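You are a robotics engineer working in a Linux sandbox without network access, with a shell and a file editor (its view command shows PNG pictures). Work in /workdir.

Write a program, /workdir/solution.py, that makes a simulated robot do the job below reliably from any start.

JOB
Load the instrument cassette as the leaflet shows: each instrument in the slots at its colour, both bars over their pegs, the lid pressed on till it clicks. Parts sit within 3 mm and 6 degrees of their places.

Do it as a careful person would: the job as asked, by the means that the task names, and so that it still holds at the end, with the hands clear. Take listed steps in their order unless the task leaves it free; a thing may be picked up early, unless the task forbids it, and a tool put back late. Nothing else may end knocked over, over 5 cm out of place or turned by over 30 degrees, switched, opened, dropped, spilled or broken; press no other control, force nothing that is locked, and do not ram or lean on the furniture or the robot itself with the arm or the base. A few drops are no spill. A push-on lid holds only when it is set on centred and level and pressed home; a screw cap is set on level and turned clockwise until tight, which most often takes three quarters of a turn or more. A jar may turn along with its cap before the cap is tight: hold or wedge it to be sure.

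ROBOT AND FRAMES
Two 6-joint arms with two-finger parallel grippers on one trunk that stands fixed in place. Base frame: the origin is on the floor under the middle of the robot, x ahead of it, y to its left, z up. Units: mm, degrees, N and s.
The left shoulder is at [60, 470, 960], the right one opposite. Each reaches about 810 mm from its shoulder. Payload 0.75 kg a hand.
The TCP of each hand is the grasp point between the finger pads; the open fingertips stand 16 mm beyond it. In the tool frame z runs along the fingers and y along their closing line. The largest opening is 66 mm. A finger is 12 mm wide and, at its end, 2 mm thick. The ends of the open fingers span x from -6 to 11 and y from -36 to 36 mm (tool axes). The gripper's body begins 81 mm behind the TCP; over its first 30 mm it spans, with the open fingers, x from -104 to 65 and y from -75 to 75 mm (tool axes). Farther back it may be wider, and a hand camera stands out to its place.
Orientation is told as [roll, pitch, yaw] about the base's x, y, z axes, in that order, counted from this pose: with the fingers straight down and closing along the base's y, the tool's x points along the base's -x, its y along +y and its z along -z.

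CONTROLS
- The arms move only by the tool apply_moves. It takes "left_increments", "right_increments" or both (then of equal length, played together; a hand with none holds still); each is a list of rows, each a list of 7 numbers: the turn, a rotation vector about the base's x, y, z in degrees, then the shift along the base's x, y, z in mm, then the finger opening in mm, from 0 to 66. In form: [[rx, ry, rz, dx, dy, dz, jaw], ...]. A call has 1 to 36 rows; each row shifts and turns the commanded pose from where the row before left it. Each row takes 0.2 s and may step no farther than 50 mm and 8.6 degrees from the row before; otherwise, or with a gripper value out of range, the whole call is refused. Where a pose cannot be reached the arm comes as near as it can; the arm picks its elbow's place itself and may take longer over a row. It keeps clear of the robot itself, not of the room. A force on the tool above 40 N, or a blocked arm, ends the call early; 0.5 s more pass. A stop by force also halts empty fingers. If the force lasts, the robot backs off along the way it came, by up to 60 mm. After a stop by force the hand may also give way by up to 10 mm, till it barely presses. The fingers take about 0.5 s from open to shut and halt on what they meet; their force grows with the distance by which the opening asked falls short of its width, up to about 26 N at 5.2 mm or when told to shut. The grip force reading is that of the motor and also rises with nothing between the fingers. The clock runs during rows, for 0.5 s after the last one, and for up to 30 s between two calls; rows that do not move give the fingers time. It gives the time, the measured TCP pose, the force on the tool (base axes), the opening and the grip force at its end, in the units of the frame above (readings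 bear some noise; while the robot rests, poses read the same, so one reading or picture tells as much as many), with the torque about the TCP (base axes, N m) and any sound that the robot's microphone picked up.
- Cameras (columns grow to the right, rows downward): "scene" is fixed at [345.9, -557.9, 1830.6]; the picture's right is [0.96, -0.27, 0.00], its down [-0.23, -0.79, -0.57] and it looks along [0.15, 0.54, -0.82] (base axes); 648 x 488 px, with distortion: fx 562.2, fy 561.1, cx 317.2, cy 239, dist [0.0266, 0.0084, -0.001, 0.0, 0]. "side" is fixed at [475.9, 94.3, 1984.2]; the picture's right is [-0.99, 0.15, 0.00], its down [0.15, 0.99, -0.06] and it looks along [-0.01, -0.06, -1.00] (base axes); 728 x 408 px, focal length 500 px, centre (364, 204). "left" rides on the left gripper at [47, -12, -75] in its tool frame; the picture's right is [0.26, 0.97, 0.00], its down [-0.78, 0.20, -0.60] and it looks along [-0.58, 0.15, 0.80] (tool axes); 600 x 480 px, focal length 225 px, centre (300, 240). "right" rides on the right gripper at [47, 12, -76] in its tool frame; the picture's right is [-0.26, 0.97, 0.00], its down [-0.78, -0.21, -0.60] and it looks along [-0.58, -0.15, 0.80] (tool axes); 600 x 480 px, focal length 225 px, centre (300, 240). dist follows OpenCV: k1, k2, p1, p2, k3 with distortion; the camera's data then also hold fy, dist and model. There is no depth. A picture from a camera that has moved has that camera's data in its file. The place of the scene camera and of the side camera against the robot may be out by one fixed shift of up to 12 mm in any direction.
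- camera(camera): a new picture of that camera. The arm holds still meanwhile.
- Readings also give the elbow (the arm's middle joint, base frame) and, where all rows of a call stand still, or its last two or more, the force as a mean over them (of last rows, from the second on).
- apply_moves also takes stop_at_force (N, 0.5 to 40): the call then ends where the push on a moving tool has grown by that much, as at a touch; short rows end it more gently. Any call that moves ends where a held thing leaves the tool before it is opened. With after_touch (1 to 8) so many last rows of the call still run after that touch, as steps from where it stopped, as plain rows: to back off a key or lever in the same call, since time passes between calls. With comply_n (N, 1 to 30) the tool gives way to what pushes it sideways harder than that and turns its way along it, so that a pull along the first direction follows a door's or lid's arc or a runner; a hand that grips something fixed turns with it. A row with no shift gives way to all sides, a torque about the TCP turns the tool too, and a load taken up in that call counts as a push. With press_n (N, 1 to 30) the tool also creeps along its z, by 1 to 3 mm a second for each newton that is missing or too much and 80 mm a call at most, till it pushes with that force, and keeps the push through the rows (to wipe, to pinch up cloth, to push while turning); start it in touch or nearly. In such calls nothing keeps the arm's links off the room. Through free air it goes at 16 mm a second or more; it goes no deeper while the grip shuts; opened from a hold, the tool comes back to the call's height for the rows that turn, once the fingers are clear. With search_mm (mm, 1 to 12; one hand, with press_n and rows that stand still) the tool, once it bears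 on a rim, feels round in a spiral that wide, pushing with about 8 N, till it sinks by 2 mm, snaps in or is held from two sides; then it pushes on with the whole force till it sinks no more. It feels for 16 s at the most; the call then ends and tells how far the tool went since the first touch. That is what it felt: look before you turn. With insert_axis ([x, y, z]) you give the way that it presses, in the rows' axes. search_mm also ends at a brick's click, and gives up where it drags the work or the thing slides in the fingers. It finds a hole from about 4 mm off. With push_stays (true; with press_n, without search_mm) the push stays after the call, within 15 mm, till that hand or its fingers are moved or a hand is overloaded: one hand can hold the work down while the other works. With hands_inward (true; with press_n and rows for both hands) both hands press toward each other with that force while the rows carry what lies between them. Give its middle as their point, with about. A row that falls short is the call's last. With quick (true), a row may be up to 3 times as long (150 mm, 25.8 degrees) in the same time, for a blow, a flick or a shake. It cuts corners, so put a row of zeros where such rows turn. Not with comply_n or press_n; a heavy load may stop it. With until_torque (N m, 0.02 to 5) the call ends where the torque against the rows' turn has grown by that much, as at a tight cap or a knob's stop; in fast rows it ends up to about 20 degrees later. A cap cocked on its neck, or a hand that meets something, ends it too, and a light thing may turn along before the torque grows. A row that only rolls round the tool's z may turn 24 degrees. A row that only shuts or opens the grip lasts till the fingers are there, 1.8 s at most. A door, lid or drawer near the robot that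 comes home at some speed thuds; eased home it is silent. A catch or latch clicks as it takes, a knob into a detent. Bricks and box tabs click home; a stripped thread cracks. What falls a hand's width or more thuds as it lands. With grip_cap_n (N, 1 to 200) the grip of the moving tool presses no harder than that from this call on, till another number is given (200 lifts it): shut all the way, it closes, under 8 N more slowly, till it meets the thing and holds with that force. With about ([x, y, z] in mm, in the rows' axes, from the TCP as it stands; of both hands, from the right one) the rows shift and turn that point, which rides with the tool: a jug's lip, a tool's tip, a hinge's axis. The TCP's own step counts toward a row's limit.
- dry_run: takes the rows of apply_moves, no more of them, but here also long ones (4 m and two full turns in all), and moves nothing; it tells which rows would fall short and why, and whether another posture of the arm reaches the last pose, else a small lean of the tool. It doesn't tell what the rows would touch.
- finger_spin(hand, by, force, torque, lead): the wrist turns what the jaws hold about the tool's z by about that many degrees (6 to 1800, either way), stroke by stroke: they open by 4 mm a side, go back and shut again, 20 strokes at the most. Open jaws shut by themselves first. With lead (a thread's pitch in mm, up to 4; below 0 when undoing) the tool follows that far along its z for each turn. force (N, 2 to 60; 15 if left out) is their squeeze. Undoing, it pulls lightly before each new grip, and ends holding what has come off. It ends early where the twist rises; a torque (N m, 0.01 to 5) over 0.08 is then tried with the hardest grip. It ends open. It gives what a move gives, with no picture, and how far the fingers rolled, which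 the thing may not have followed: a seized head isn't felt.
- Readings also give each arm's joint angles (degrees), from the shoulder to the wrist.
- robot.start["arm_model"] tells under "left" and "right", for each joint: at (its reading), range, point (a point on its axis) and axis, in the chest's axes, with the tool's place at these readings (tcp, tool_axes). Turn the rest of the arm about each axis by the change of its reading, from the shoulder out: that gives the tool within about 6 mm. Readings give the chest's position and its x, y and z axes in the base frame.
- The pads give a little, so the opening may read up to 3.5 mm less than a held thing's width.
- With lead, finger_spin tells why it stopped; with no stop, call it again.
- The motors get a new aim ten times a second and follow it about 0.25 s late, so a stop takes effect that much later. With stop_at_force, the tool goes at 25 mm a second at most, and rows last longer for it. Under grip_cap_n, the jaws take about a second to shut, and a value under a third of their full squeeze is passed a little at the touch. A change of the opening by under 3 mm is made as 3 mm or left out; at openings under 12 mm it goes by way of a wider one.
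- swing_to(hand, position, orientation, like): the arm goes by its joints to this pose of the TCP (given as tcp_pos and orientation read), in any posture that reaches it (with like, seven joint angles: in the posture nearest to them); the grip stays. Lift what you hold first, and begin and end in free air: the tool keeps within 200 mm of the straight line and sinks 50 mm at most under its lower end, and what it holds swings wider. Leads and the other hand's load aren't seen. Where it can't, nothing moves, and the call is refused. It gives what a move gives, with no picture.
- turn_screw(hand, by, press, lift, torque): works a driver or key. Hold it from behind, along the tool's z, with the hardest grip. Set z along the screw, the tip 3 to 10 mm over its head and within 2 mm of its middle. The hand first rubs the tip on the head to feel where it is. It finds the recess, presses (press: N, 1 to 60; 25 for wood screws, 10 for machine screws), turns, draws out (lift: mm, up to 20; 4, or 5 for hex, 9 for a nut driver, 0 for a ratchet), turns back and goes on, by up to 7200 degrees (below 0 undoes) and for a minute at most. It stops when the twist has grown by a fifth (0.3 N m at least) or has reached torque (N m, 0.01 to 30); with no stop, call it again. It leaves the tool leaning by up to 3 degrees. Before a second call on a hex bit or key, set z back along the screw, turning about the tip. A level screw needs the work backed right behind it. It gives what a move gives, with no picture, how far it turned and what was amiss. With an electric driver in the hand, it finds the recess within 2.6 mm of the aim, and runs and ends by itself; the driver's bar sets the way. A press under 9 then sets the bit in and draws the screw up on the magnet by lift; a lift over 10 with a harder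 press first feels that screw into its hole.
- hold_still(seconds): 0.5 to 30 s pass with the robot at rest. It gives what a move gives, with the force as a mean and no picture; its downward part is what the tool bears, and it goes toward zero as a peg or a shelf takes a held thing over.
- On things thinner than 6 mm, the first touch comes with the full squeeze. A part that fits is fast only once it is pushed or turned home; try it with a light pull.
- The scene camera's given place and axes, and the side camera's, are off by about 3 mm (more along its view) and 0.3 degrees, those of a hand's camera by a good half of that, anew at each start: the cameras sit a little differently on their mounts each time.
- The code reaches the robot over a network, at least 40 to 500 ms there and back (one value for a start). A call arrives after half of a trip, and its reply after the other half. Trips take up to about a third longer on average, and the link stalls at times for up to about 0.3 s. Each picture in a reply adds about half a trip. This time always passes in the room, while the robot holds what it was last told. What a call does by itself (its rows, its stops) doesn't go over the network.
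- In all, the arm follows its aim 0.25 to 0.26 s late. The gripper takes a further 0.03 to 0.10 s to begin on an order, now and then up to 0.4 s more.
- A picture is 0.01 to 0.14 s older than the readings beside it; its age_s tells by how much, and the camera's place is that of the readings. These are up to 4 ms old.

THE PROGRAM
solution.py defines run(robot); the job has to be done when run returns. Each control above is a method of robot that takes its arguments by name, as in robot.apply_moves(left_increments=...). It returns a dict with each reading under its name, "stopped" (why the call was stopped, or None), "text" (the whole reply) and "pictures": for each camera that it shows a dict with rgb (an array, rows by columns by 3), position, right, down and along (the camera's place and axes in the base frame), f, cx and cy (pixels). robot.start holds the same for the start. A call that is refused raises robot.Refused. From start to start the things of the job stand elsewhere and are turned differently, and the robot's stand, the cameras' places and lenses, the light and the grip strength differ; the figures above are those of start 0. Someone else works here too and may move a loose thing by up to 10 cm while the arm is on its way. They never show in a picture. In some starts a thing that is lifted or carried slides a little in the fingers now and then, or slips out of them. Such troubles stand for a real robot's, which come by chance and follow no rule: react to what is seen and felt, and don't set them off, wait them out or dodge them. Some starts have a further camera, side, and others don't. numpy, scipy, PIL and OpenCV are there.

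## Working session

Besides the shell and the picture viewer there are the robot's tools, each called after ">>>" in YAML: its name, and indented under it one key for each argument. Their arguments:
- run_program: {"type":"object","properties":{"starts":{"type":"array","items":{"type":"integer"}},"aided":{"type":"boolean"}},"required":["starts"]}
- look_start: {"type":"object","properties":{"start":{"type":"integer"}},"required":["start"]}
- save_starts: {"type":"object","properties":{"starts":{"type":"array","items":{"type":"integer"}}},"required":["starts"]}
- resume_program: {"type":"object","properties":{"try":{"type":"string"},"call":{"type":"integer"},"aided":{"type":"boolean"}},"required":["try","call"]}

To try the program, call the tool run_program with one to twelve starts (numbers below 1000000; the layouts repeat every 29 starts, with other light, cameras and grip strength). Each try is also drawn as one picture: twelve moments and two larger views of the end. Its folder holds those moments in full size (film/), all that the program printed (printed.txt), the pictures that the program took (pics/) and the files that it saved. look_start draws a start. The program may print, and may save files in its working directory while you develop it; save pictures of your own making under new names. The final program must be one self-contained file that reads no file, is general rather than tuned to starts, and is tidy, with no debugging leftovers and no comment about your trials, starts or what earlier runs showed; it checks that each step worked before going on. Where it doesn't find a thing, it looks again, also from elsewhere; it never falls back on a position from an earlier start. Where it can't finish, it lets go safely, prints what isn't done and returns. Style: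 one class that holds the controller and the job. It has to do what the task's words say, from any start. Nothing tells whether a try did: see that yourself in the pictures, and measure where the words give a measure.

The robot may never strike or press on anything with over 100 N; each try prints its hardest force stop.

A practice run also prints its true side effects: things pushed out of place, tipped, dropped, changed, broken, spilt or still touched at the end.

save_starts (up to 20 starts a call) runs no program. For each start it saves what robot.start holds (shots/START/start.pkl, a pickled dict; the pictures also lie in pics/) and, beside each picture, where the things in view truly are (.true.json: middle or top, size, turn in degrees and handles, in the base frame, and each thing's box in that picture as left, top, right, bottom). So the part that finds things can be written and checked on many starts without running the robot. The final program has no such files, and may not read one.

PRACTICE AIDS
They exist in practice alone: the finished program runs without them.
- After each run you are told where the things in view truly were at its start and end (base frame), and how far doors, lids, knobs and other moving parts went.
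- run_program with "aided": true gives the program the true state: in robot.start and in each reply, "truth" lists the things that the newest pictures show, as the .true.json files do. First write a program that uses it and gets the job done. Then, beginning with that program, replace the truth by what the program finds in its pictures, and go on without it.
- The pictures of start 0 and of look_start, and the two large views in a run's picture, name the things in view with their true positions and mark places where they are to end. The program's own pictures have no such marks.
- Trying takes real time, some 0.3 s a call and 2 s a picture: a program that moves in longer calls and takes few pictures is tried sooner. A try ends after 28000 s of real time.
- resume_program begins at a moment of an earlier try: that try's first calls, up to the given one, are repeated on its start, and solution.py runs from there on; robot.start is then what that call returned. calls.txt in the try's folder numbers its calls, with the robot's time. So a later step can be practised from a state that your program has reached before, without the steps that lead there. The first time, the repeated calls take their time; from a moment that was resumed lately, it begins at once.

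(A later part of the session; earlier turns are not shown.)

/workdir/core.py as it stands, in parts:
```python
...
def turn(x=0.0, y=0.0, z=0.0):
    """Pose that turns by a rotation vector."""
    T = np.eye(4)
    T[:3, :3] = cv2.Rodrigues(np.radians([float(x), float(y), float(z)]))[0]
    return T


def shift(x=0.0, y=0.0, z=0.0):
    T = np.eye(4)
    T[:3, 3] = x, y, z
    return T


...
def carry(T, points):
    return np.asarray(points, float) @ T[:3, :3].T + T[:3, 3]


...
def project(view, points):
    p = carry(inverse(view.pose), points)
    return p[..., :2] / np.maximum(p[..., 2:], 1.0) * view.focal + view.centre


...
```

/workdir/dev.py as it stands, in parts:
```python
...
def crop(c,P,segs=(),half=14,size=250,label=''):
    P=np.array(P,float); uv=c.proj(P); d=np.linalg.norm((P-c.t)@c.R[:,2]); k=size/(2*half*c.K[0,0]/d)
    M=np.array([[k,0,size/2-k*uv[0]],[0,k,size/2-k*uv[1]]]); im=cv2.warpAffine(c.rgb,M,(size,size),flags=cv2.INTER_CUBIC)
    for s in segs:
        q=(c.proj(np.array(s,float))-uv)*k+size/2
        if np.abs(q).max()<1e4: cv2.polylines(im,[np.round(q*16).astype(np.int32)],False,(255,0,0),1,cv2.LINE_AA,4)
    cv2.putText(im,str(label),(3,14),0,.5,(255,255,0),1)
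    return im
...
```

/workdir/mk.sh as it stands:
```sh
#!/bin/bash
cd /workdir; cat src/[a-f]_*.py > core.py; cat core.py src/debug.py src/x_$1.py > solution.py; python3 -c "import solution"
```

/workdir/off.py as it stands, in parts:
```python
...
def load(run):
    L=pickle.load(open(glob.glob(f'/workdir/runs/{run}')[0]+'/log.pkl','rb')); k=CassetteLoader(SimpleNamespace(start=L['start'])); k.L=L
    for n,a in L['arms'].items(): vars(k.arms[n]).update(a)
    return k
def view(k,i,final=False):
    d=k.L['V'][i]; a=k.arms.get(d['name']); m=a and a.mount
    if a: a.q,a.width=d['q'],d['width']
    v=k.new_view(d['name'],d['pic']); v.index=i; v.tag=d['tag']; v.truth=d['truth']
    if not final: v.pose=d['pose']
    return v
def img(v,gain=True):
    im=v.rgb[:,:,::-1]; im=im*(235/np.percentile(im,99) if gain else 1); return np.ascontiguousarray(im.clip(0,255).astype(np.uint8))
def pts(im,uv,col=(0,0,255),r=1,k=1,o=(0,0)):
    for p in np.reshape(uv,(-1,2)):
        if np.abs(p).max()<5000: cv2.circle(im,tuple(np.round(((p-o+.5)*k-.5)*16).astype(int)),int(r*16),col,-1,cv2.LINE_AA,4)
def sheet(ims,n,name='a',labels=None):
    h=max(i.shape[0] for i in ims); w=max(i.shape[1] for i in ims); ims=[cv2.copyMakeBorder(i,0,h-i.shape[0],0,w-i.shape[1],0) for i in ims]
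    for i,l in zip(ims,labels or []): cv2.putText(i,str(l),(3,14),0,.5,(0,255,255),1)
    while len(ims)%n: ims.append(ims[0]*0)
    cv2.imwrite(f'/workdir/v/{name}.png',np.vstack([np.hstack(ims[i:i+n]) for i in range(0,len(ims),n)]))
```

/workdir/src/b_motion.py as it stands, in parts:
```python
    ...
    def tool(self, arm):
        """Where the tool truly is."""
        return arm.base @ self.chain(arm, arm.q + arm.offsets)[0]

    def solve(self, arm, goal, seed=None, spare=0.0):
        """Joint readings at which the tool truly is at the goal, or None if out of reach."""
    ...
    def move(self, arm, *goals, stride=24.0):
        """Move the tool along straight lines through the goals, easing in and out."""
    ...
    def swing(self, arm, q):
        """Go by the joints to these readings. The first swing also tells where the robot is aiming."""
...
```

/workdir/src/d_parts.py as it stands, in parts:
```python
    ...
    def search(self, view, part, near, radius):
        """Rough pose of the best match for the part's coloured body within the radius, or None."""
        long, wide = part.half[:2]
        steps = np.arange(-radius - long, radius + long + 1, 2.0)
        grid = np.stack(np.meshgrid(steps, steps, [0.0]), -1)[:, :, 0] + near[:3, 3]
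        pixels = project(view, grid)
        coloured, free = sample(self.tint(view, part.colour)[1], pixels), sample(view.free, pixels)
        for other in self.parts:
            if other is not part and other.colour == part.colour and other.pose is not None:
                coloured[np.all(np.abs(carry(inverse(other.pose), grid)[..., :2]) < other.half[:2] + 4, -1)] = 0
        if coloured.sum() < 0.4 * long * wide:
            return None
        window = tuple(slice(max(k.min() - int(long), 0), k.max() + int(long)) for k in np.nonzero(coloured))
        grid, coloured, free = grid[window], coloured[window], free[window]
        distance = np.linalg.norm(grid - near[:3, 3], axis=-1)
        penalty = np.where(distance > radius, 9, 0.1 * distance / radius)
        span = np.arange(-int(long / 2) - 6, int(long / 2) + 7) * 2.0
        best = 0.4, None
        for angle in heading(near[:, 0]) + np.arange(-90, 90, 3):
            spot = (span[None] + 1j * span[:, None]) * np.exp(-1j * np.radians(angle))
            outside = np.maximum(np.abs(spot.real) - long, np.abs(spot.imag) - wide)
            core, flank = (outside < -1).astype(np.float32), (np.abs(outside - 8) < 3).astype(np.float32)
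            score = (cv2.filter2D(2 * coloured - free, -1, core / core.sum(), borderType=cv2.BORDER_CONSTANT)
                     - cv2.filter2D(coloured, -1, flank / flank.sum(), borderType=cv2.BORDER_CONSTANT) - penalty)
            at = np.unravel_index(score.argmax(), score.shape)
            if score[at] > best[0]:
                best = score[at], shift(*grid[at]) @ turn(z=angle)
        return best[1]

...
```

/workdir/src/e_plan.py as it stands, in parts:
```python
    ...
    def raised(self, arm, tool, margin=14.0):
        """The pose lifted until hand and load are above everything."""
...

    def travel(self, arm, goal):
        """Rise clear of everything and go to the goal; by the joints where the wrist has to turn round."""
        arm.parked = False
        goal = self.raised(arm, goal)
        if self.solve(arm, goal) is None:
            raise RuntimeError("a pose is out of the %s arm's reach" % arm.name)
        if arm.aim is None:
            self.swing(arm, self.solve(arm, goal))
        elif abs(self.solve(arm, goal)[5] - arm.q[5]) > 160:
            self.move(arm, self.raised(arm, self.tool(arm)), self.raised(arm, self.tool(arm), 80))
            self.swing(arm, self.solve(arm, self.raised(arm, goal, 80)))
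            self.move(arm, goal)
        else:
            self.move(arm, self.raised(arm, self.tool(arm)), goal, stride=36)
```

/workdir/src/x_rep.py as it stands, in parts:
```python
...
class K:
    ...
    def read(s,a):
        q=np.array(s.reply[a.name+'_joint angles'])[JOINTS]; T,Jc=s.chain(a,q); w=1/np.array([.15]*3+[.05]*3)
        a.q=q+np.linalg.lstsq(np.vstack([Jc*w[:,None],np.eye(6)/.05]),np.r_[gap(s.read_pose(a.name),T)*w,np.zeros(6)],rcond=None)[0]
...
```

```bash
cd /workdir && python3 - <<'E'
s=open('src/d_parts.py').read()
s=s.replace("                best = score[at], shift(*grid[at]) @ turn(z=angle)","                best = score[at], shift(*grid[at]) @ turn(z=angle) if distance[at] < radius - 3 else None")
open('src/d_parts.py','w').write(s)
E
./mk.sh job
```

```text
(no output)
```

>>> run_program:
  starts: [2]
  aided: true

```text
start 2: the program crashed; ended at 110 s after 43 calls; force stops 0; side effects: none; picture: runs/013_start2/film.png
truly, at the start (base frame, mm): blue mirror middle [445.0, 231.0, 925.0], turned -93.0 degrees; red explorer middle [435.0, 324.0, 925.0], turned -93.0 degrees; green scaler middle [428.0, 169.0, 925.0], turned -93.0 degrees; yellow excavator middle [433.0, 293.0, 925.0], turned -93.0 degrees; purple plugger middle [429.0, 200.0, 925.0], turned -93.0 degrees; orange burnisher middle [432.0, 262.0, 925.0], turned -93.0 degrees; retaining bar middle [576.0, 229.0, 921.0], turned -93.0 degrees; retaining bar middle [566.0, 29.0, 921.0], turned -93.0 degrees; cassette lid middle [431.0, -179.0, 922.0], turned -93.0 degrees; instrument cassette middle [422.0, 43.0, 927.0], turned -93.0 degrees; instrument board middle [461.0, 29.0, 914.0], turned -93.0 degrees
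truly, at the end (base frame, mm): blue mirror middle [445.0, 231.0, 925.0], turned -93.0 degrees; red explorer middle [435.0, 324.0, 925.0], turned -93.0 degrees; green scaler middle [428.0, 169.0, 925.0], turned -93.0 degrees; yellow excavator middle [433.0, 293.0, 925.0], turned -93.0 degrees; purple plugger middle [429.0, 200.0, 925.0], turned -93.0 degrees; orange burnisher middle [432.0, 262.0, 925.0], turned -93.0 degrees; retaining bar middle [576.0, 229.0, 921.0], turned -93.0 degrees; retaining bar middle [566.0, 29.0, 921.0], turned -93.0 degrees; cassette lid middle [431.0, -179.0, 922.0], turned -93.0 degrees; folded scrub top middle [690.0, -460.0, 929.0], turned -91.0 degrees; folded scrub top middle [696.0, -456.0, 909.0], turned -94.0 degrees; rumpled scrub top middle [701.0, 500.0, 944.0], its own corners (two of the hem, then the upper outer ends) [[705.0, 406.0, 903.0], [682.0, 512.0, 902.0], [826.0, 414.0, 912.0], [638.0, 434.0, 901.0]], the middle of its top edge [738.0, 609.0, 905.0], 12% lying open; instrument cassette middle [422.0, 43.0, 927.0], turned -93.0 degrees
Traceback (most recent call last):
  File "solution.py", line 1106, in run
    try: body(k)
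         ~~~~^^^
  File "solution.py", line 1112, in body
    if k.solve(k.left,G) is not None: k.travel(k.left,G); k.tag='leaflet'; k.snap('left')
                                      ~~~~~~~~^^^^^^^^^^
  File "solution.py", line 857, in travel
    self.move(arm, self.raised(arm, self.tool(arm)), goal, stride=36)
    ~~~~~~~~~^^^^^^^^^^^^^^^^^^^^^^^^^^^^^^^^^^^^^^^^^^^^^^^^^^^^^^^^
  File "solution.py", line 296, in move
    raise RuntimeError("a pose is out of the %s arm's reach" % arm.name)
RuntimeError: a pose is out of the left arm's reach
```

```bash
cd /workdir && python3 - <<'E'
s=open('src/e_plan.py').read()
a=s.index('    def travel(')
s=s[:a]+'''    def travel(self, arm, goal):
        """Rise clear of everything and go to the goal; by the joints if the way is long."""
        arm.parked = False
        goal = self.raised(arm, goal)
        q = self.solve(arm, goal)
        if q is None:
            raise RuntimeError("a pose is out of the %s arm's reach" % arm.name)
        if arm.aim is None:
            self.swing(arm, q)
        elif np.abs(q - arm.q).max() > (150 if arm.load else 70):
            self.move(arm, self.raised(arm, self.tool(arm)), self.raised(arm, self.tool(arm), 70), stride=36)
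            high = self.solve(arm, self.raised(arm, goal, 70), q)
            self.swing(arm, q if high is None else high)
            self.move(arm, goal, stride=36)
        else:
            self.move(arm, self.raised(arm, self.tool(arm)), goal, stride=36)
'''
open('src/e_plan.py','w').write(s)
E
./mk.sh job; python3 t3.py 2 14
```

```text
2 sec:l l38 r-13 s-0 o0 j28
14 sec:l l41 r-0 s-0 o0 j26 | lid:r l36 r-0 s-0 o0 j27 STAGE[-24.7  30. ] | lid:l l31 r-6 s0 o0 j28
```

>>> run_program:
  starts: [2]
  aided: true

```text
start 2: the program ran to its end; ended at 641 s after 382 calls; force stops 0; side effects: none; picture: runs/014_start2/film.png
truly, at the start (base frame, mm): blue mirror middle [445.0, 231.0, 925.0], turned -93.0 degrees; red explorer middle [435.0, 324.0, 925.0], turned -93.0 degrees; green scaler middle [428.0, 169.0, 925.0], turned -93.0 degrees; yellow excavator middle [433.0, 293.0, 925.0], turned -93.0 degrees; purple plugger middle [429.0, 200.0, 925.0], turned -93.0 degrees; orange burnisher middle [432.0, 262.0, 925.0], turned -93.0 degrees; retaining bar middle [576.0, 229.0, 921.0], turned -93.0 degrees; retaining bar middle [566.0, 29.0, 921.0], turned -93.0 degrees; cassette lid middle [431.0, -179.0, 922.0], turned -93.0 degrees; instrument cassette middle [422.0, 43.0, 927.0], turned -93.0 degrees; instrument board middle [461.0, 29.0, 914.0], turned -93.0 degrees
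truly, at the end (base frame, mm): blue mirror middle [439.0, 105.0, 926.0], turned -93.0 degrees; red explorer middle [423.0, 80.0, 926.0], turned -93.0 degrees; green scaler middle [423.0, 56.0, 926.0], turned -93.0 degrees; yellow excavator middle [420.0, 30.0, 926.0], turned -93.0 degrees; purple plugger middle [420.0, 6.0, 926.0], turned -93.0 degrees; orange burnisher middle [417.0, -19.0, 926.0], turned -93.0 degrees; retaining bar middle [455.0, 42.0, 936.0], turned -93.0 degrees; retaining bar middle [388.0, 44.0, 936.0], turned -93.0 degrees; cassette lid middle [422.0, 43.0, 954.0], turned -93.0 degrees; folded scrub top middle [690.0, -460.0, 929.0], turned -91.0 degrees; folded scrub top middle [696.0, -456.0, 909.0], turned -94.0 degrees; rumpled scrub top middle [701.0, 500.0, 944.0], its own corners (two of the hem, then the upper outer ends) [[705.0, 406.0, 903.0], [682.0, 512.0, 902.0], [826.0, 414.0, 912.0], [638.0, 434.0, 901.0]], the middle of its top edge [738.0, 609.0, 905.0], 12% lying open; instrument cassette middle [422.0, 43.0, 927.0], turned -93.0 degrees
LOADED green instrument [ 0.6 -1.3  0. ] calls 48 78 pics 5
LOADED red instrument [ 0.2 -1.   0. ] calls 78 104 pics 5
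LOADED blue instrument [ 0.7 -0.9  0.1] calls 104 126 pics 5
LOADED orange instrument [ 1.4 -1.3  0. ] calls 126 151 pics 5
LOADED purple instrument [ 0.2 -0.9  0.1] calls 151 177 pics 5
LOADED yellow instrument [ 1.  -1.9  0. ] calls 177 205 pics 5
LOADED first bar [0.5 0.7 0.1] calls 205 233 pics 5
LOADED second bar [0.6 0.4 0. ] calls 233 347 pics 20
LOADED lid [0.1 2.8 0. ] calls 347 380 pics 5
```

```bash
cd /workdir && sed -n '24,60p' runs/014_start2/log.txt | cut -c1-200; echo ...; awk '$1>=205' runs/014_start2/log.txt | cut -c1-200
```

```text
 42    spot v12 lid [  20.  -220.9   13.     0.     0.   -90. ] (18, 227, 250, 10, 10)
 48 PLAN green instrument left z [ 0.5   0.   -0.87] y [-0. -1. -0.] off 0.0 jaw 23.0 goal [ 0.  12.5 13.   0.   0.   0. ] 0.1
 53     floor v14 l (44, 101, 162, 22, 24) [ 0.08  0.03 -0.01  0.03  0.01  0.03] mount [-1.95 -0.57  0.98]
 53    spot v14 green instrument [  0.3 126.3  11.    0.4   0.1   0.1] (300, 279, 300, 0.87)
 55     floor v15 l (44, 82, 141, 29, 29) [0.01 0.21 0.01 0.07 0.05 0.08] mount [-1.83 -0.6   1.16]
 55    spot v15 green instrument [  0.6 126.4  13.    0.3   0.9   0.2] (294, 233, 300, 0.23)
 57    settle True 0 [-0.   0.  -0.9 -0.   0.2 -0.9] -> [-0.   0.  -0.9 -0.   0.2 -0.9] F [2.8, -2.7, 0.0]
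 59    settle True 2 [-0.   0.  10.6 -0.   0.2 10.6] -> [0.4 0.6 0.4 0.4 0.7 0.7] F [-0.6, 1.5, 1.5]
 60    jaw 0 9.4 33.0
 63     floor v16 l (36, 92, 179, 16, 16) [ 0.22 -0.08  0.07  0.06 -0.12 -0.01] mount [-1.81 -0.45  1.15]
 63    hand v16 True change [-0.08 -0.32 -0.29  0.01  0.08 -0.45] at [-1.1 13.2 55.5 -0.1 -0.1 -0.6] w 9.4 (186, 157, 190, -0.69)
 65     floor v17 l (35, 98, 183, 19, 19) [ 0.02  0.07 -0.23  0.02 -0.01  0.04] mount [-1.78 -0.5   1.17]
 65    hand v17 True change [ 0.17  0.06 -0.15 -0.01  0.14 -0.11] at [ 0.2 10.1 27.6 -0.4 -0.4 -0.5] w 9.4 (186, 170, 190, -0.67)
 73    settle True 8 [ 0.2 -2.7  2.4  0.2 -2.1  2.8] -> [-0.6  0.4  0.1 -0.6  0.2  0.5] F [2.0, -2.6, -0.9]
 74    settle True 1 [-0.6  0.4 10.6 -0.6  0.2 11. ] -> [ 0.8  0.6 -0.5  0.8  0.5 -0.1] F [-2.2, 2.4, 0.0]
 75    jaw 16.4 16.4 0.0
 78     floor v18 l (42, 147, 230, 15, 16) [-0.09 -0.22  0.04  0.01 -0.03 -0.07] mount [-1.93 -0.63  1.16]
 78    spot v18 green instrument [ 0.5 12.6 11.7  0.3 -0.  -0. ] (277, 221, 300, -0.15)
 78 LOADED green instrument [ 0.6 -1.3  0. ] calls 48 78 pics 5
 78 PLAN red instrument left z [ 0.5   0.   -0.87] y [-0. -1. -0.] off 0.0 jaw 23.0 goal [ 0.  37.5 13.   0.   0.   0. ] 0.1
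 81     floor v19 l None None mount [-1.93 -0.63  1.16]
 81    spot v19 red instrument [  0.  281.3   9.5   0.2   0.2   0.1] (299, 290, 300, 1.24)
 83     floor v20 l None None mount [-1.93 -0.63  1.16]
 83    spot v20 red instrument [ -0.  281.3  10.4   0.1   0.4   0.1] (300, 273, 300, 1.04)
 85    settle True 0 [ 0.4 -0.6  0.1  0.4 -0.5 -0. ] -> [ 0.4 -0.6  0.1  0.4 -0.5 -0. ] F [0.8, -0.1, 1.2]
 87    settle True 2 [ 0.4 -0.6 11.6  0.4 -0.5 11.5] -> [ 0.2 -0.5  0.3  0.2 -0.5  1. ] F [0.6, 0.1, 1.4]
 88    jaw 0 9.4 33.0
 91     floor v21 l (35, 88, 181, 18, 18) [ 0.01  0.15 -0.24  0.05 -0.02  0.03] mount [-1.81 -0.58  1.19]
 91    hand v21 True change [ 0.73 -0.37  1.01 -0.03 -0.28 -0.12] at [ 0.  38.6 54.   0.4  0.3  0. ] w 9.4 (189, 146, 190, -0.26)
 93     floor v22 l (40, 98, 191, 23, 23) [ 0.06 -0.22  0.08  0.03 -0.02 -0.02] mount [-1.86 -0.6   0.98]
 93    hand v22 True change [ 0.06 -0.06  0.21  0.03  0.15  0.06] at [-0.4 35.6 28.2 -0.4 -0.5 -0.2] w 9.4 (189, 133, 193, -0.1)
 99    settle True 6 [-0.4 -2.1  2.9 -0.4 -1.8  3.6] -> [ 0.1 -0.5 -0.1  0.1 -0.6  0.6] F [0.2, -2.0, -0.4]
100    settle True 1 [ 0.1 -0.5 10.4  0.1 -0.6 11.1] -> [ 0.4 -0.8  0.1  0.4 -0.7  1.3] F [-1.8, 1.6, 0.8]
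101    jaw 16.4 16.4 0.1
104     floor v23 l (49, 127, 234, 18, 18) [-0.28 -0.01 -0.18  0.02  0.03 -0.01] mount [-1.85 -0.72  1.01]
104    spot v23 red instrument [-0.1 37.4 12.   0.3  0.  -0. ] (295, 227, 300, -0.0)
104 LOADED red instrument [ 0.2 -1.   0. ] calls 78 104 pics 5
...
205     floor v43 l (42, 106, 238, 25, 25) [ 0.16 -0.16 -0.1  -0.04 -0.03  0.02] mount [-2.05 -0.7   1.36]
205    spot v43 yellow instrument [ -0.7 -13.2  11.1   0.2   0.2   0. ] (298, 235, 300, 0.37)
205 LOADED yellow instrument [ 1.  -1.9  0. ] calls 177 205 pics 5
205 PLAN first bar left z [ 0.5   0.   -0.87] y [-0. -1. -0.] off 0.0 jaw 26.0 goal [ 34.    0.   23.5   0.    0.  -90. ] 0.1
211     floor v44 l None None mount [-2.05 -0.7   1.36]
211    spot v44 first bar [145.3 192.4   8.7   0.8  -0.4 -90. ] (299, 292, 300, 1.01)
213     floor v45 l None None mount [-2.05 -0.7   1.36]
213    spot v45 first bar [145.2 193.7   8.7   0.6   0.4 -89.9] (291, 265, 294, 0.71)
215    settle True 0 [-0.8  0.4 -1.1 -0.5  0.4 -1.1] -> [-0.8  0.4 -1.1 -0.5  0.4 -1.1] F [1.4, -0.3, -0.1]
218    settle False 3 [-0.8  0.4  7.9 -0.5  0.4  7.9] -> [-1.   1.3 -3.6 -1.2  1.3 -3.3] F [0.9, -0.2, -1.5]
219    jaw 0 12.9 32.5
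222     floor v46 l (30, 65, 189, 16, 22) [ 0.09  0.06 -0.01  0.12 -0.16  0.11] mount [-2.07 -0.85  0.79]
222    hand v46 True change [ 0.27 -0.01 -0.1  -0.08 -0.33 -0.17] at [ 33.5   0.7  57.5  -0.1   0.2 -90.1] w 12.9 (216, 184, 218, -0.32)
224     floor v47 l (43, 65, 188, 19, 21) [ 0.   -0.12  0.36  0.01 -0.02 -0.  ] mount [-2.07 -0.84  0.82]
224    hand v47 True change [-0.39 -0.03  0.01  0.02 -0.64  0.13] at [ 34.3  -0.6  37.2  -0.    0.8 -89.6] w 12.9 (199, 151, 221, -0.31)
227    settle True 3 [ 0.9 -0.6  2.8 -0.3 -0.7  0.6] -> [-0.5 -0.2 -0.4  0.4 -0.2 -1.1] F [2.4, -2.1, -1.5]
229    settle True 2 [-0.5 -0.2  8.6  0.4 -0.2  7.9] -> [-0.1  1.  -1.6 -0.5  1.  -0.8] F [-0.7, 1.4, 1.5]
230    jaw 19.9 19.9 0.1
233     floor v48 l (45, 78, 239, 26, 30) [-0.14 -0.17  0.02  0.04  0.01  0.01] mount [-2.13 -0.78  0.65]
233    spot v48 first bar [ 33.6   0.3  24.2   0.3  -0.2 -90.1] (300, 251, 300, 0.12)
233 LOADED first bar [0.5 0.7 0.1] calls 205 233 pics 5
233 PLAN second bar left z [ 0.59  0.18 -0.79] y [-0.   -0.97 -0.22] off 0.0 jaw 28.0 goal [-34.    0.   23.5   0.    0.  -90. ] 0.2
236     floor v49 l (25, 32, 110, 11, 15) [ 0.17  0.22  0.14 -0.01 -0.1   0.02] mount [-1.99 -0.82  0.67]
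236    spot v49 second bar [145.2  -6.8   7.9  -0.8   0.1 -90. ] (298, 292, 300, 1.05)
238     floor v50 l None None mount [-1.99 -0.82  0.67]
238    spot v50 second bar [145.1  -5.7   8.2  -0.8   1.1 -90.1] (300, 288, 300, 0.66)
241    settle True 1 [ 0.4 -1.4  2.3  0.6 -1.4  2.5] -> [-0.6 -0.6 -0.2 -0.5 -0.6  0.3] F [-4.8, 2.9, -0.4]
243    settle True 2 [-0.6 -0.6  8.8 -0.5 -0.6  9.3] -> [-0.9 -0.3 -0.1 -0.7 -0.3  0.5] F [-3.2, 1.9, 0.4]
244    jaw 0 12.9 32.9
247     floor v51 l (22, 60, 190, 11, 20) [-0.01  0.01 -0.14  0.15 -0.1   0.03] mount [-2.18 -0.81  0.52]
247    hand v51 True change [-3.07 -0.73 -0.05  0.02 -0.14 -0.26] at [-35.1   2.5  52.1   0.1   0.1 -89.9] w 12.9 (243, 210, 261, 0.45)
249     floor v52 l (32, 63, 191, 11, 19) [ 0.04  0.26  0.1   0.09 -0.09  0.05] mount [-2.32 -0.91  0.74]
249    hand v52 True change [-0.66 -0.02 -0.44  0.05 -0.46  0.05] at [-34.8   0.9  39.1   0.    0.7 -90. ] w 12.9 (242, 201, 260, 0.6)
251    settle True 2 [-0.8  0.9  4.6 -0.8  0.9  2.6] -> [ 0.1 -0.1  0.1 -0.2 -0.1 -1.9] F [-1.2, 1.5, 0.9]
253    settle False 2 [ 0.1 -0.1  9.1 -0.2 -0.1  7.1] -> [-0.3 -0.8  5.9  0.1 -0.8  4. ] F [-1.0, 0.0, 6.7]
254    jaw 19.9 19.9 0.2
257     floor v53 l (39, 92, 234, 17, 25) [-0.05 -0.09  0.04 -0.02  0.05 -0.  ] mount [-2.17 -0.85  0.65]
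257    spot v53 second bar [-34.7  -1.   28.6   0.4   2.  -90.1] (290, 241, 300, 0.92)
257 PLAN second bar left z [ 0.5   0.   -0.87] y [-0. -1. -0.] off 0.0 jaw 26.0 goal [-34.    0.   23.5   0.    0.  -90. ] 0.2
260     floor v54 l (49, 88, 223, 20, 24) [-0.03 -0.04  0.07  0.04 -0.07 -0.05] mount [-2.18 -0.86  0.61]
260    spot v54 second bar [-34.3  -1.4  28.3   0.4   1.4 -90.3] (290, 241, 300, 1.01)
262     floor v55 l (42, 83, 220, 18, 24) [-0.17  0.06  0.04  0.04  0.01  0.02] mount [-2.23 -0.87  0.66]
262    spot v55 second bar [-34.5  -0.8  28.8   0.3   1.8 -90.2] (293, 243, 300, 0.98)
264    settle True 0 [ 0.6  0.2 -0.8  0.6  0.2 -0.8] -> [ 0.6  0.2 -0.8  0.6  0.2 -0.8] F [-0.8, -0.9, 1.0]
265    settle True 1 [0.6 0.2 8.2 0.6 0.2 8.2] -> [0.  0.8 0.9 0.  0.8 1.3] F [0.9, -1.0, 1.6]
266    jaw 0 12.9 32.7
269     floor v56 l (21, 65, 196, 12, 22) [ 0.14  0.05  0.19  0.05 -0.04  0.01] mount [-2.2  -0.85  0.62]
269    hand v56 True change [-1.41 -1.17  0.56  0.43 -1.14  0.11] at [-34.8   1.7  53.    0.4   1.4 -90. ] w 12.9 (224, 194, 233, 0.95)
271     floor v57 l (29, 63, 196, 12, 21) [ 0.03  0.11  0.    0.04 -0.03  0.01] mount [-2.2  -0.86  0.68]
271    hand v57 True change [-0.78  0.07  0.32  0.38 -0.82  0.19] at [-34.4   0.2  40.3   0.5   0.8 -89.5] w 12.9 (223, 175, 234, 1.11)
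281    settle True 10 [ 0.3  0.2  5.9 -1.2  0.1  3.6] -> [ 0.1  0.5 -0.3 -0.   0.5 -1.5] F [3.1, -2.8, -0.7]
283    settle False 2 [ 0.1  0.5  8.7 -0.   0.5  7.5] -> [ 0.3 -0.4  3.1  0.2 -0.4  2.4] F [-1.8, 1.8, 4.7]
284    jaw 19.9 19.9 0.1
287     floor v58 l (45, 90, 238, 20, 26) [-0.02  0.04 -0.14  0.02 -0.03 -0.01] mount [-2.19 -0.86  0.65]
287    spot v58 second bar [-33.3  -5.5  33.    0.5   1.9 -90.1] (271, 227, 272, 0.4)
287 PLAN second bar left z [ 0.5   0.   -0.87] y [-0. -1. -0.] off 0.0 jaw 26.0 goal [-34.    0.   23.5   0.    0.  -90. ] 0.2
290     floor v59 l (50, 85, 220, 20, 23) [ 0.03 -0.09  0.   -0.03 -0.02 -0.  ] mount [-2.22 -0.85  0.69]
290    spot v59 second bar [-32.8  -8.1  35.9   0.2   1.4 -90.2] (300, 238, 300, 0.2)
292     floor v60 l (48, 84, 217, 20, 24) [-0.22  0.14 -0.07  0.01  0.04  0.03] mount [-2.23 -0.86  0.7 ]
292    spot v60 second bar [-33.   -7.8  36.    0.4   1.5 -90.2] (300, 242, 300, 0.03)
296    settle True 2 [-0.4 -1.5  0.6 -0.3 -1.5  0.5] -> [ 0.3  0.7 -2.4  0.2  0.7 -2.2] F [1.0, -1.9, -1.5]
298    settle True 2 [0.3 0.7 6.6 0.2 0.7 6.8] -> [-1.1  0.1  0.  -0.9  0.1  0.4] F [-1.1, 0.2, 1.1]
299    jaw 0 12.9 33.2
302     floor v61 l (29, 66, 193, 12, 21) [ 0.13 -0.1   0.18  0.04 -0.05 -0.03] mount [-2.25 -0.84  0.67]
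302    hand v61 True change [-0.87 -0.16  0.18  0.35 -1.12  0.27] at [-32.    0.7  53.1   0.4   1.1 -89.5] w 12.9 (213, 163, 227, 0.04)
304     floor v62 l (28, 63, 196, 12, 21) [-0.09  0.08 -0.13  0.05  0.01 -0.01] mount [-2.21 -0.84  0.57]
304    hand v62 True change [-0.44 -0.01  0.08  0.21 -0.28  0.06] at [-34.7  -0.3  42.    0.8   0.6 -90. ] w 12.9 (216, 168, 227, 0.1)
309    settle True 5 [-0.6 -0.3  7.4 -0.7 -0.3  5.7] -> [ 0.1 -0.2 -0.  -0.2 -0.2 -0.6] F [3.3, -3.2, -0.7]
311    settle False 2 [ 0.1 -0.2  9.  -0.2 -0.2  8.4] -> [ 0.9 -1.4  6.9  0.2 -1.4  6.2] F [-4.7, 4.5, 9.9]
312    jaw 19.9 19.9 0.0
315     floor v63 l (34, 89, 238, 18, 27) [ 0.   -0.08  0.02 -0.01 -0.01 -0.01] mount [-2.25 -0.85  0.63]
315    spot v63 second bar [-33.9  -1.5  33.    0.2   0.9 -89.6] (276, 224, 276, -0.0)
315 PLAN second bar left z [ 0.5   0.   -0.87] y [-0. -1. -0.] off 0.0 jaw 26.0 goal [-34.    0.   23.5   0.    0.  -90. ] 0.2
318     floor v64 l (50, 88, 223, 21, 24) [ 0.02  0.04 -0.04  0.02 -0.02 -0.03] mount [-2.19 -0.88  0.51]
318    spot v64 second bar [-33.6  -3.   34.    0.2   0.3 -89.8] (300, 246, 300, 0.1)
320     floor v65 l (49, 86, 223, 20, 24) [-0.11 -0.04 -0.14  0.02 -0.01 -0.03] mount [-2.25 -0.89  0.56]
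320    spot v65 second bar [-33.7  -3.   33.9   0.5   0.3 -89.8] (300, 252, 300, -0.03)
322    settle True 0 [ 0.7 -0.5 -2.   0.7 -0.5 -1.9] -> [ 0.7 -0.5 -2.   0.7 -0.5 -1.9] F [0.6, -0.7, 0.3]
325    settle True 3 [ 0.7 -0.5  7.   0.7 -0.5  7.1] -> [ 0.8 -0.9 -0.7  0.8 -0.9 -0.2] F [2.9, -1.1, -0.3]
326    jaw 0 12.9 33.1
329     floor v66 l (25, 66, 197, 12, 21) [0.05 0.01 0.01 0.02 0.03 0.02] mount [-2.17 -0.85  0.49]
329    hand v66 True change [-0.95 -0.12  0.13  0.23 -1.02  0.24] at [-34.3   0.5  52.4   0.2   1.  -89.9] w 12.9 (200, 169, 227, -0.27)
331     floor v67 l (28, 64, 200, 12, 22) [ 0.07 -0.01  0.02  0.03 -0.01  0.01] mount [-2.19 -0.84  0.51]
331    hand v67 True change [ 0.02  0.02 -0.04  0.06 -0.05  0.02] at [-34.6   1.1  37.6  -0.4  -0.1 -89.7] w 12.9 (219, 177, 227, -0.11)
341    settle False 10 [-0.1  1.1  1.9 -1.1  1.1  2.3] -> [-1.3  0.7 -1.2 -0.6  0.7 -0.5] F [0.6, -1.3, -1.3]
343    settle True 2 [-1.3  0.7  7.8 -0.6  0.7  8.5] -> [ 0.9  0.6 -2.1  0.2  0.6 -0.1] F [-1.0, 3.0, 0.4]
344    jaw 19.9 19.9 0.0
347     floor v68 l (50, 94, 236, 22, 25) [-0.1  -0.02 -0.17 -0.01  0.01 -0.02] mount [-2.16 -0.86  0.46]
347    spot v68 second bar [-33.6  -0.4  23.9   0.4  -0.1 -90. ] (300, 250, 300, 0.08)
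347 LOADED second bar [0.6 0.4 0. ] calls 233 347 pics 20
347 PLAN lid right z [-0.5   0.   -0.87] y [ 0.  1. -0.] off 0.0 jaw 27.0 goal [  0.    0.   42.5   0.    0.  -90. ] 0.0
351     floor v69 r None None mount [ 2.25  1.36 -0.81]
351    spot v69 lid [  20.6 -221.4   12.9    0.1    0.   -90.1] (25, 146, 164, 10, 10)
353     floor v70 r None None mount [ 2.25  1.36 -0.81]
353    spot v70 lid [  20.6 -221.7   12.9    0.1    0.   -90.1] (25, 145, 163, 10, 10)
355    settle True 0 [ 0.3 -0.5 -0.8  0.4 -0.5 -0.8] -> [ 0.3 -0.5 -0.8  0.4 -0.5 -0.8] F [-0.1, 0.5, 1.6]
358    settle True 3 [ 0.3 -0.5  9.2  0.4 -0.5  9.2] -> [ 0.5 -0.3  0.8  0.6 -0.3  0.7] F [2.0, 1.5, -0.8]
359    jaw 0 15.4 33.3
362    hand v71 True change [-0.23 -0.02  0.04  0.39  0.16  0.12] at [ -1.3  -0.6  68.4   0.3  -0.3 -89.9] w 15.4 (29, 131, 152, 8, 9)
364    hand v72 True change [-0.   -0.   -0.   -0.01 -0.01 -0.  ] at [  0.2   0.6  55.4  -0.2   0.3 -90.1] w 15.4 (30, 131, 152, 8, 9)
374    settle False 10 [-0.1  0.6  0.4  0.4  0.6 -0.6] -> [1.1 0.7 1.2 2.  0.7 1. ] F [-3.5, -3.2, -3.4]
376    settle False 2 [ 1.1  0.7 13.2  2.   0.7 13. ] -> [ 0.3 -0.   4.   0.3 -0.   1.1] F [-4.4, -5.2, -0.3]
377    jaw 22.4 22.4 0.2
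380    spot v73 lid [ -0.1  -0.1  45.3  -0.1  -0.  -90. ] (21, 149, 169, 10, 10)
380 LOADED lid [0.1 2.8 0. ] calls 347 380 pics 5
```

View /workdir/runs/014_start2/film.png

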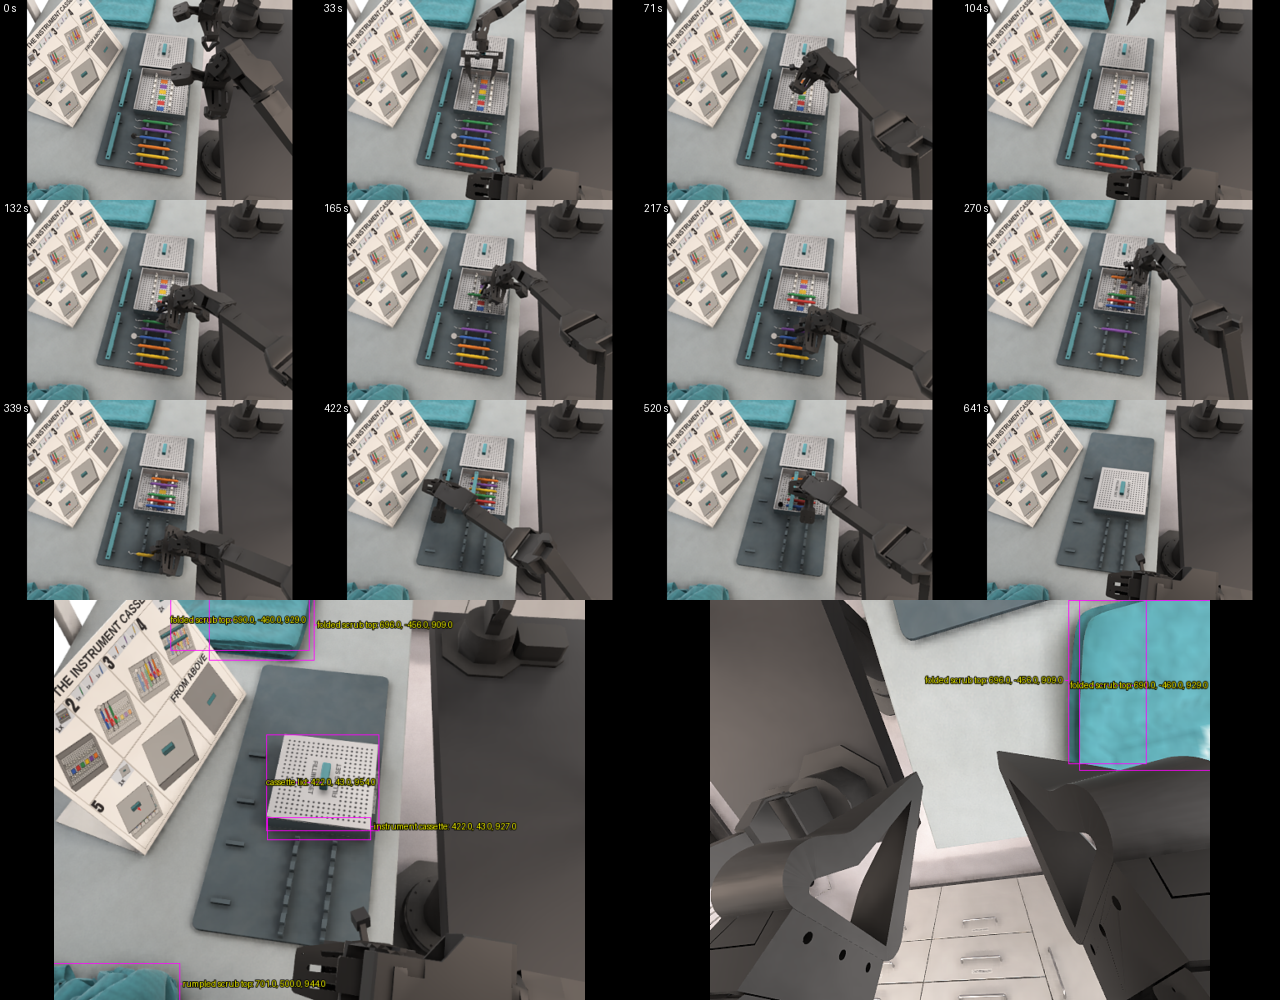

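```bash
cd /workdir && cat >> off.py <<'E'
def show(k,i,crop=None,z=1):
    v=view(k,i); im=img(v); d=k.L['V'][i]; P={p.name:p for p in k.parts}
    o=np.array(crop[:2]) if crop else np.zeros(2)
    if crop: im=im[crop[1]:crop[3],crop[0]:crop[2]]
    im=cv2.resize(im,None,fx=z,fy=z,interpolation=cv2.INTER_CUBIC)
    for n,T in d.get('fits',[]):
        if T is not None: cv2.polylines(im,[cv2.convexHull((((project(v,carry(T,P[n].hull))-o+.5)*z-.5)*16).astype(np.int32))],True,(0,0,255),1,cv2.LINE_AA,4)
    pts(im,project(v,carry(d['cassette'],[(x,y,27.5) for x in(34,-34) for y in(79,-79)])),(0,255,0),1.5,z,o)
    return im
E
python3 - <<'E'
from off import *
k=load('014_start2')
cv2.imwrite('v/b.png',cv2.resize(img(view(k,13))[0:330,60:540],None,fx=3,fy=3,interpolation=cv2.INTER_CUBIC))
I=[47,50,52,53,57,58]
sheet([show(k,i,(230,20,380,440),2.2) for i in I],6,labels=I)
E
```

```text
(no output)
```

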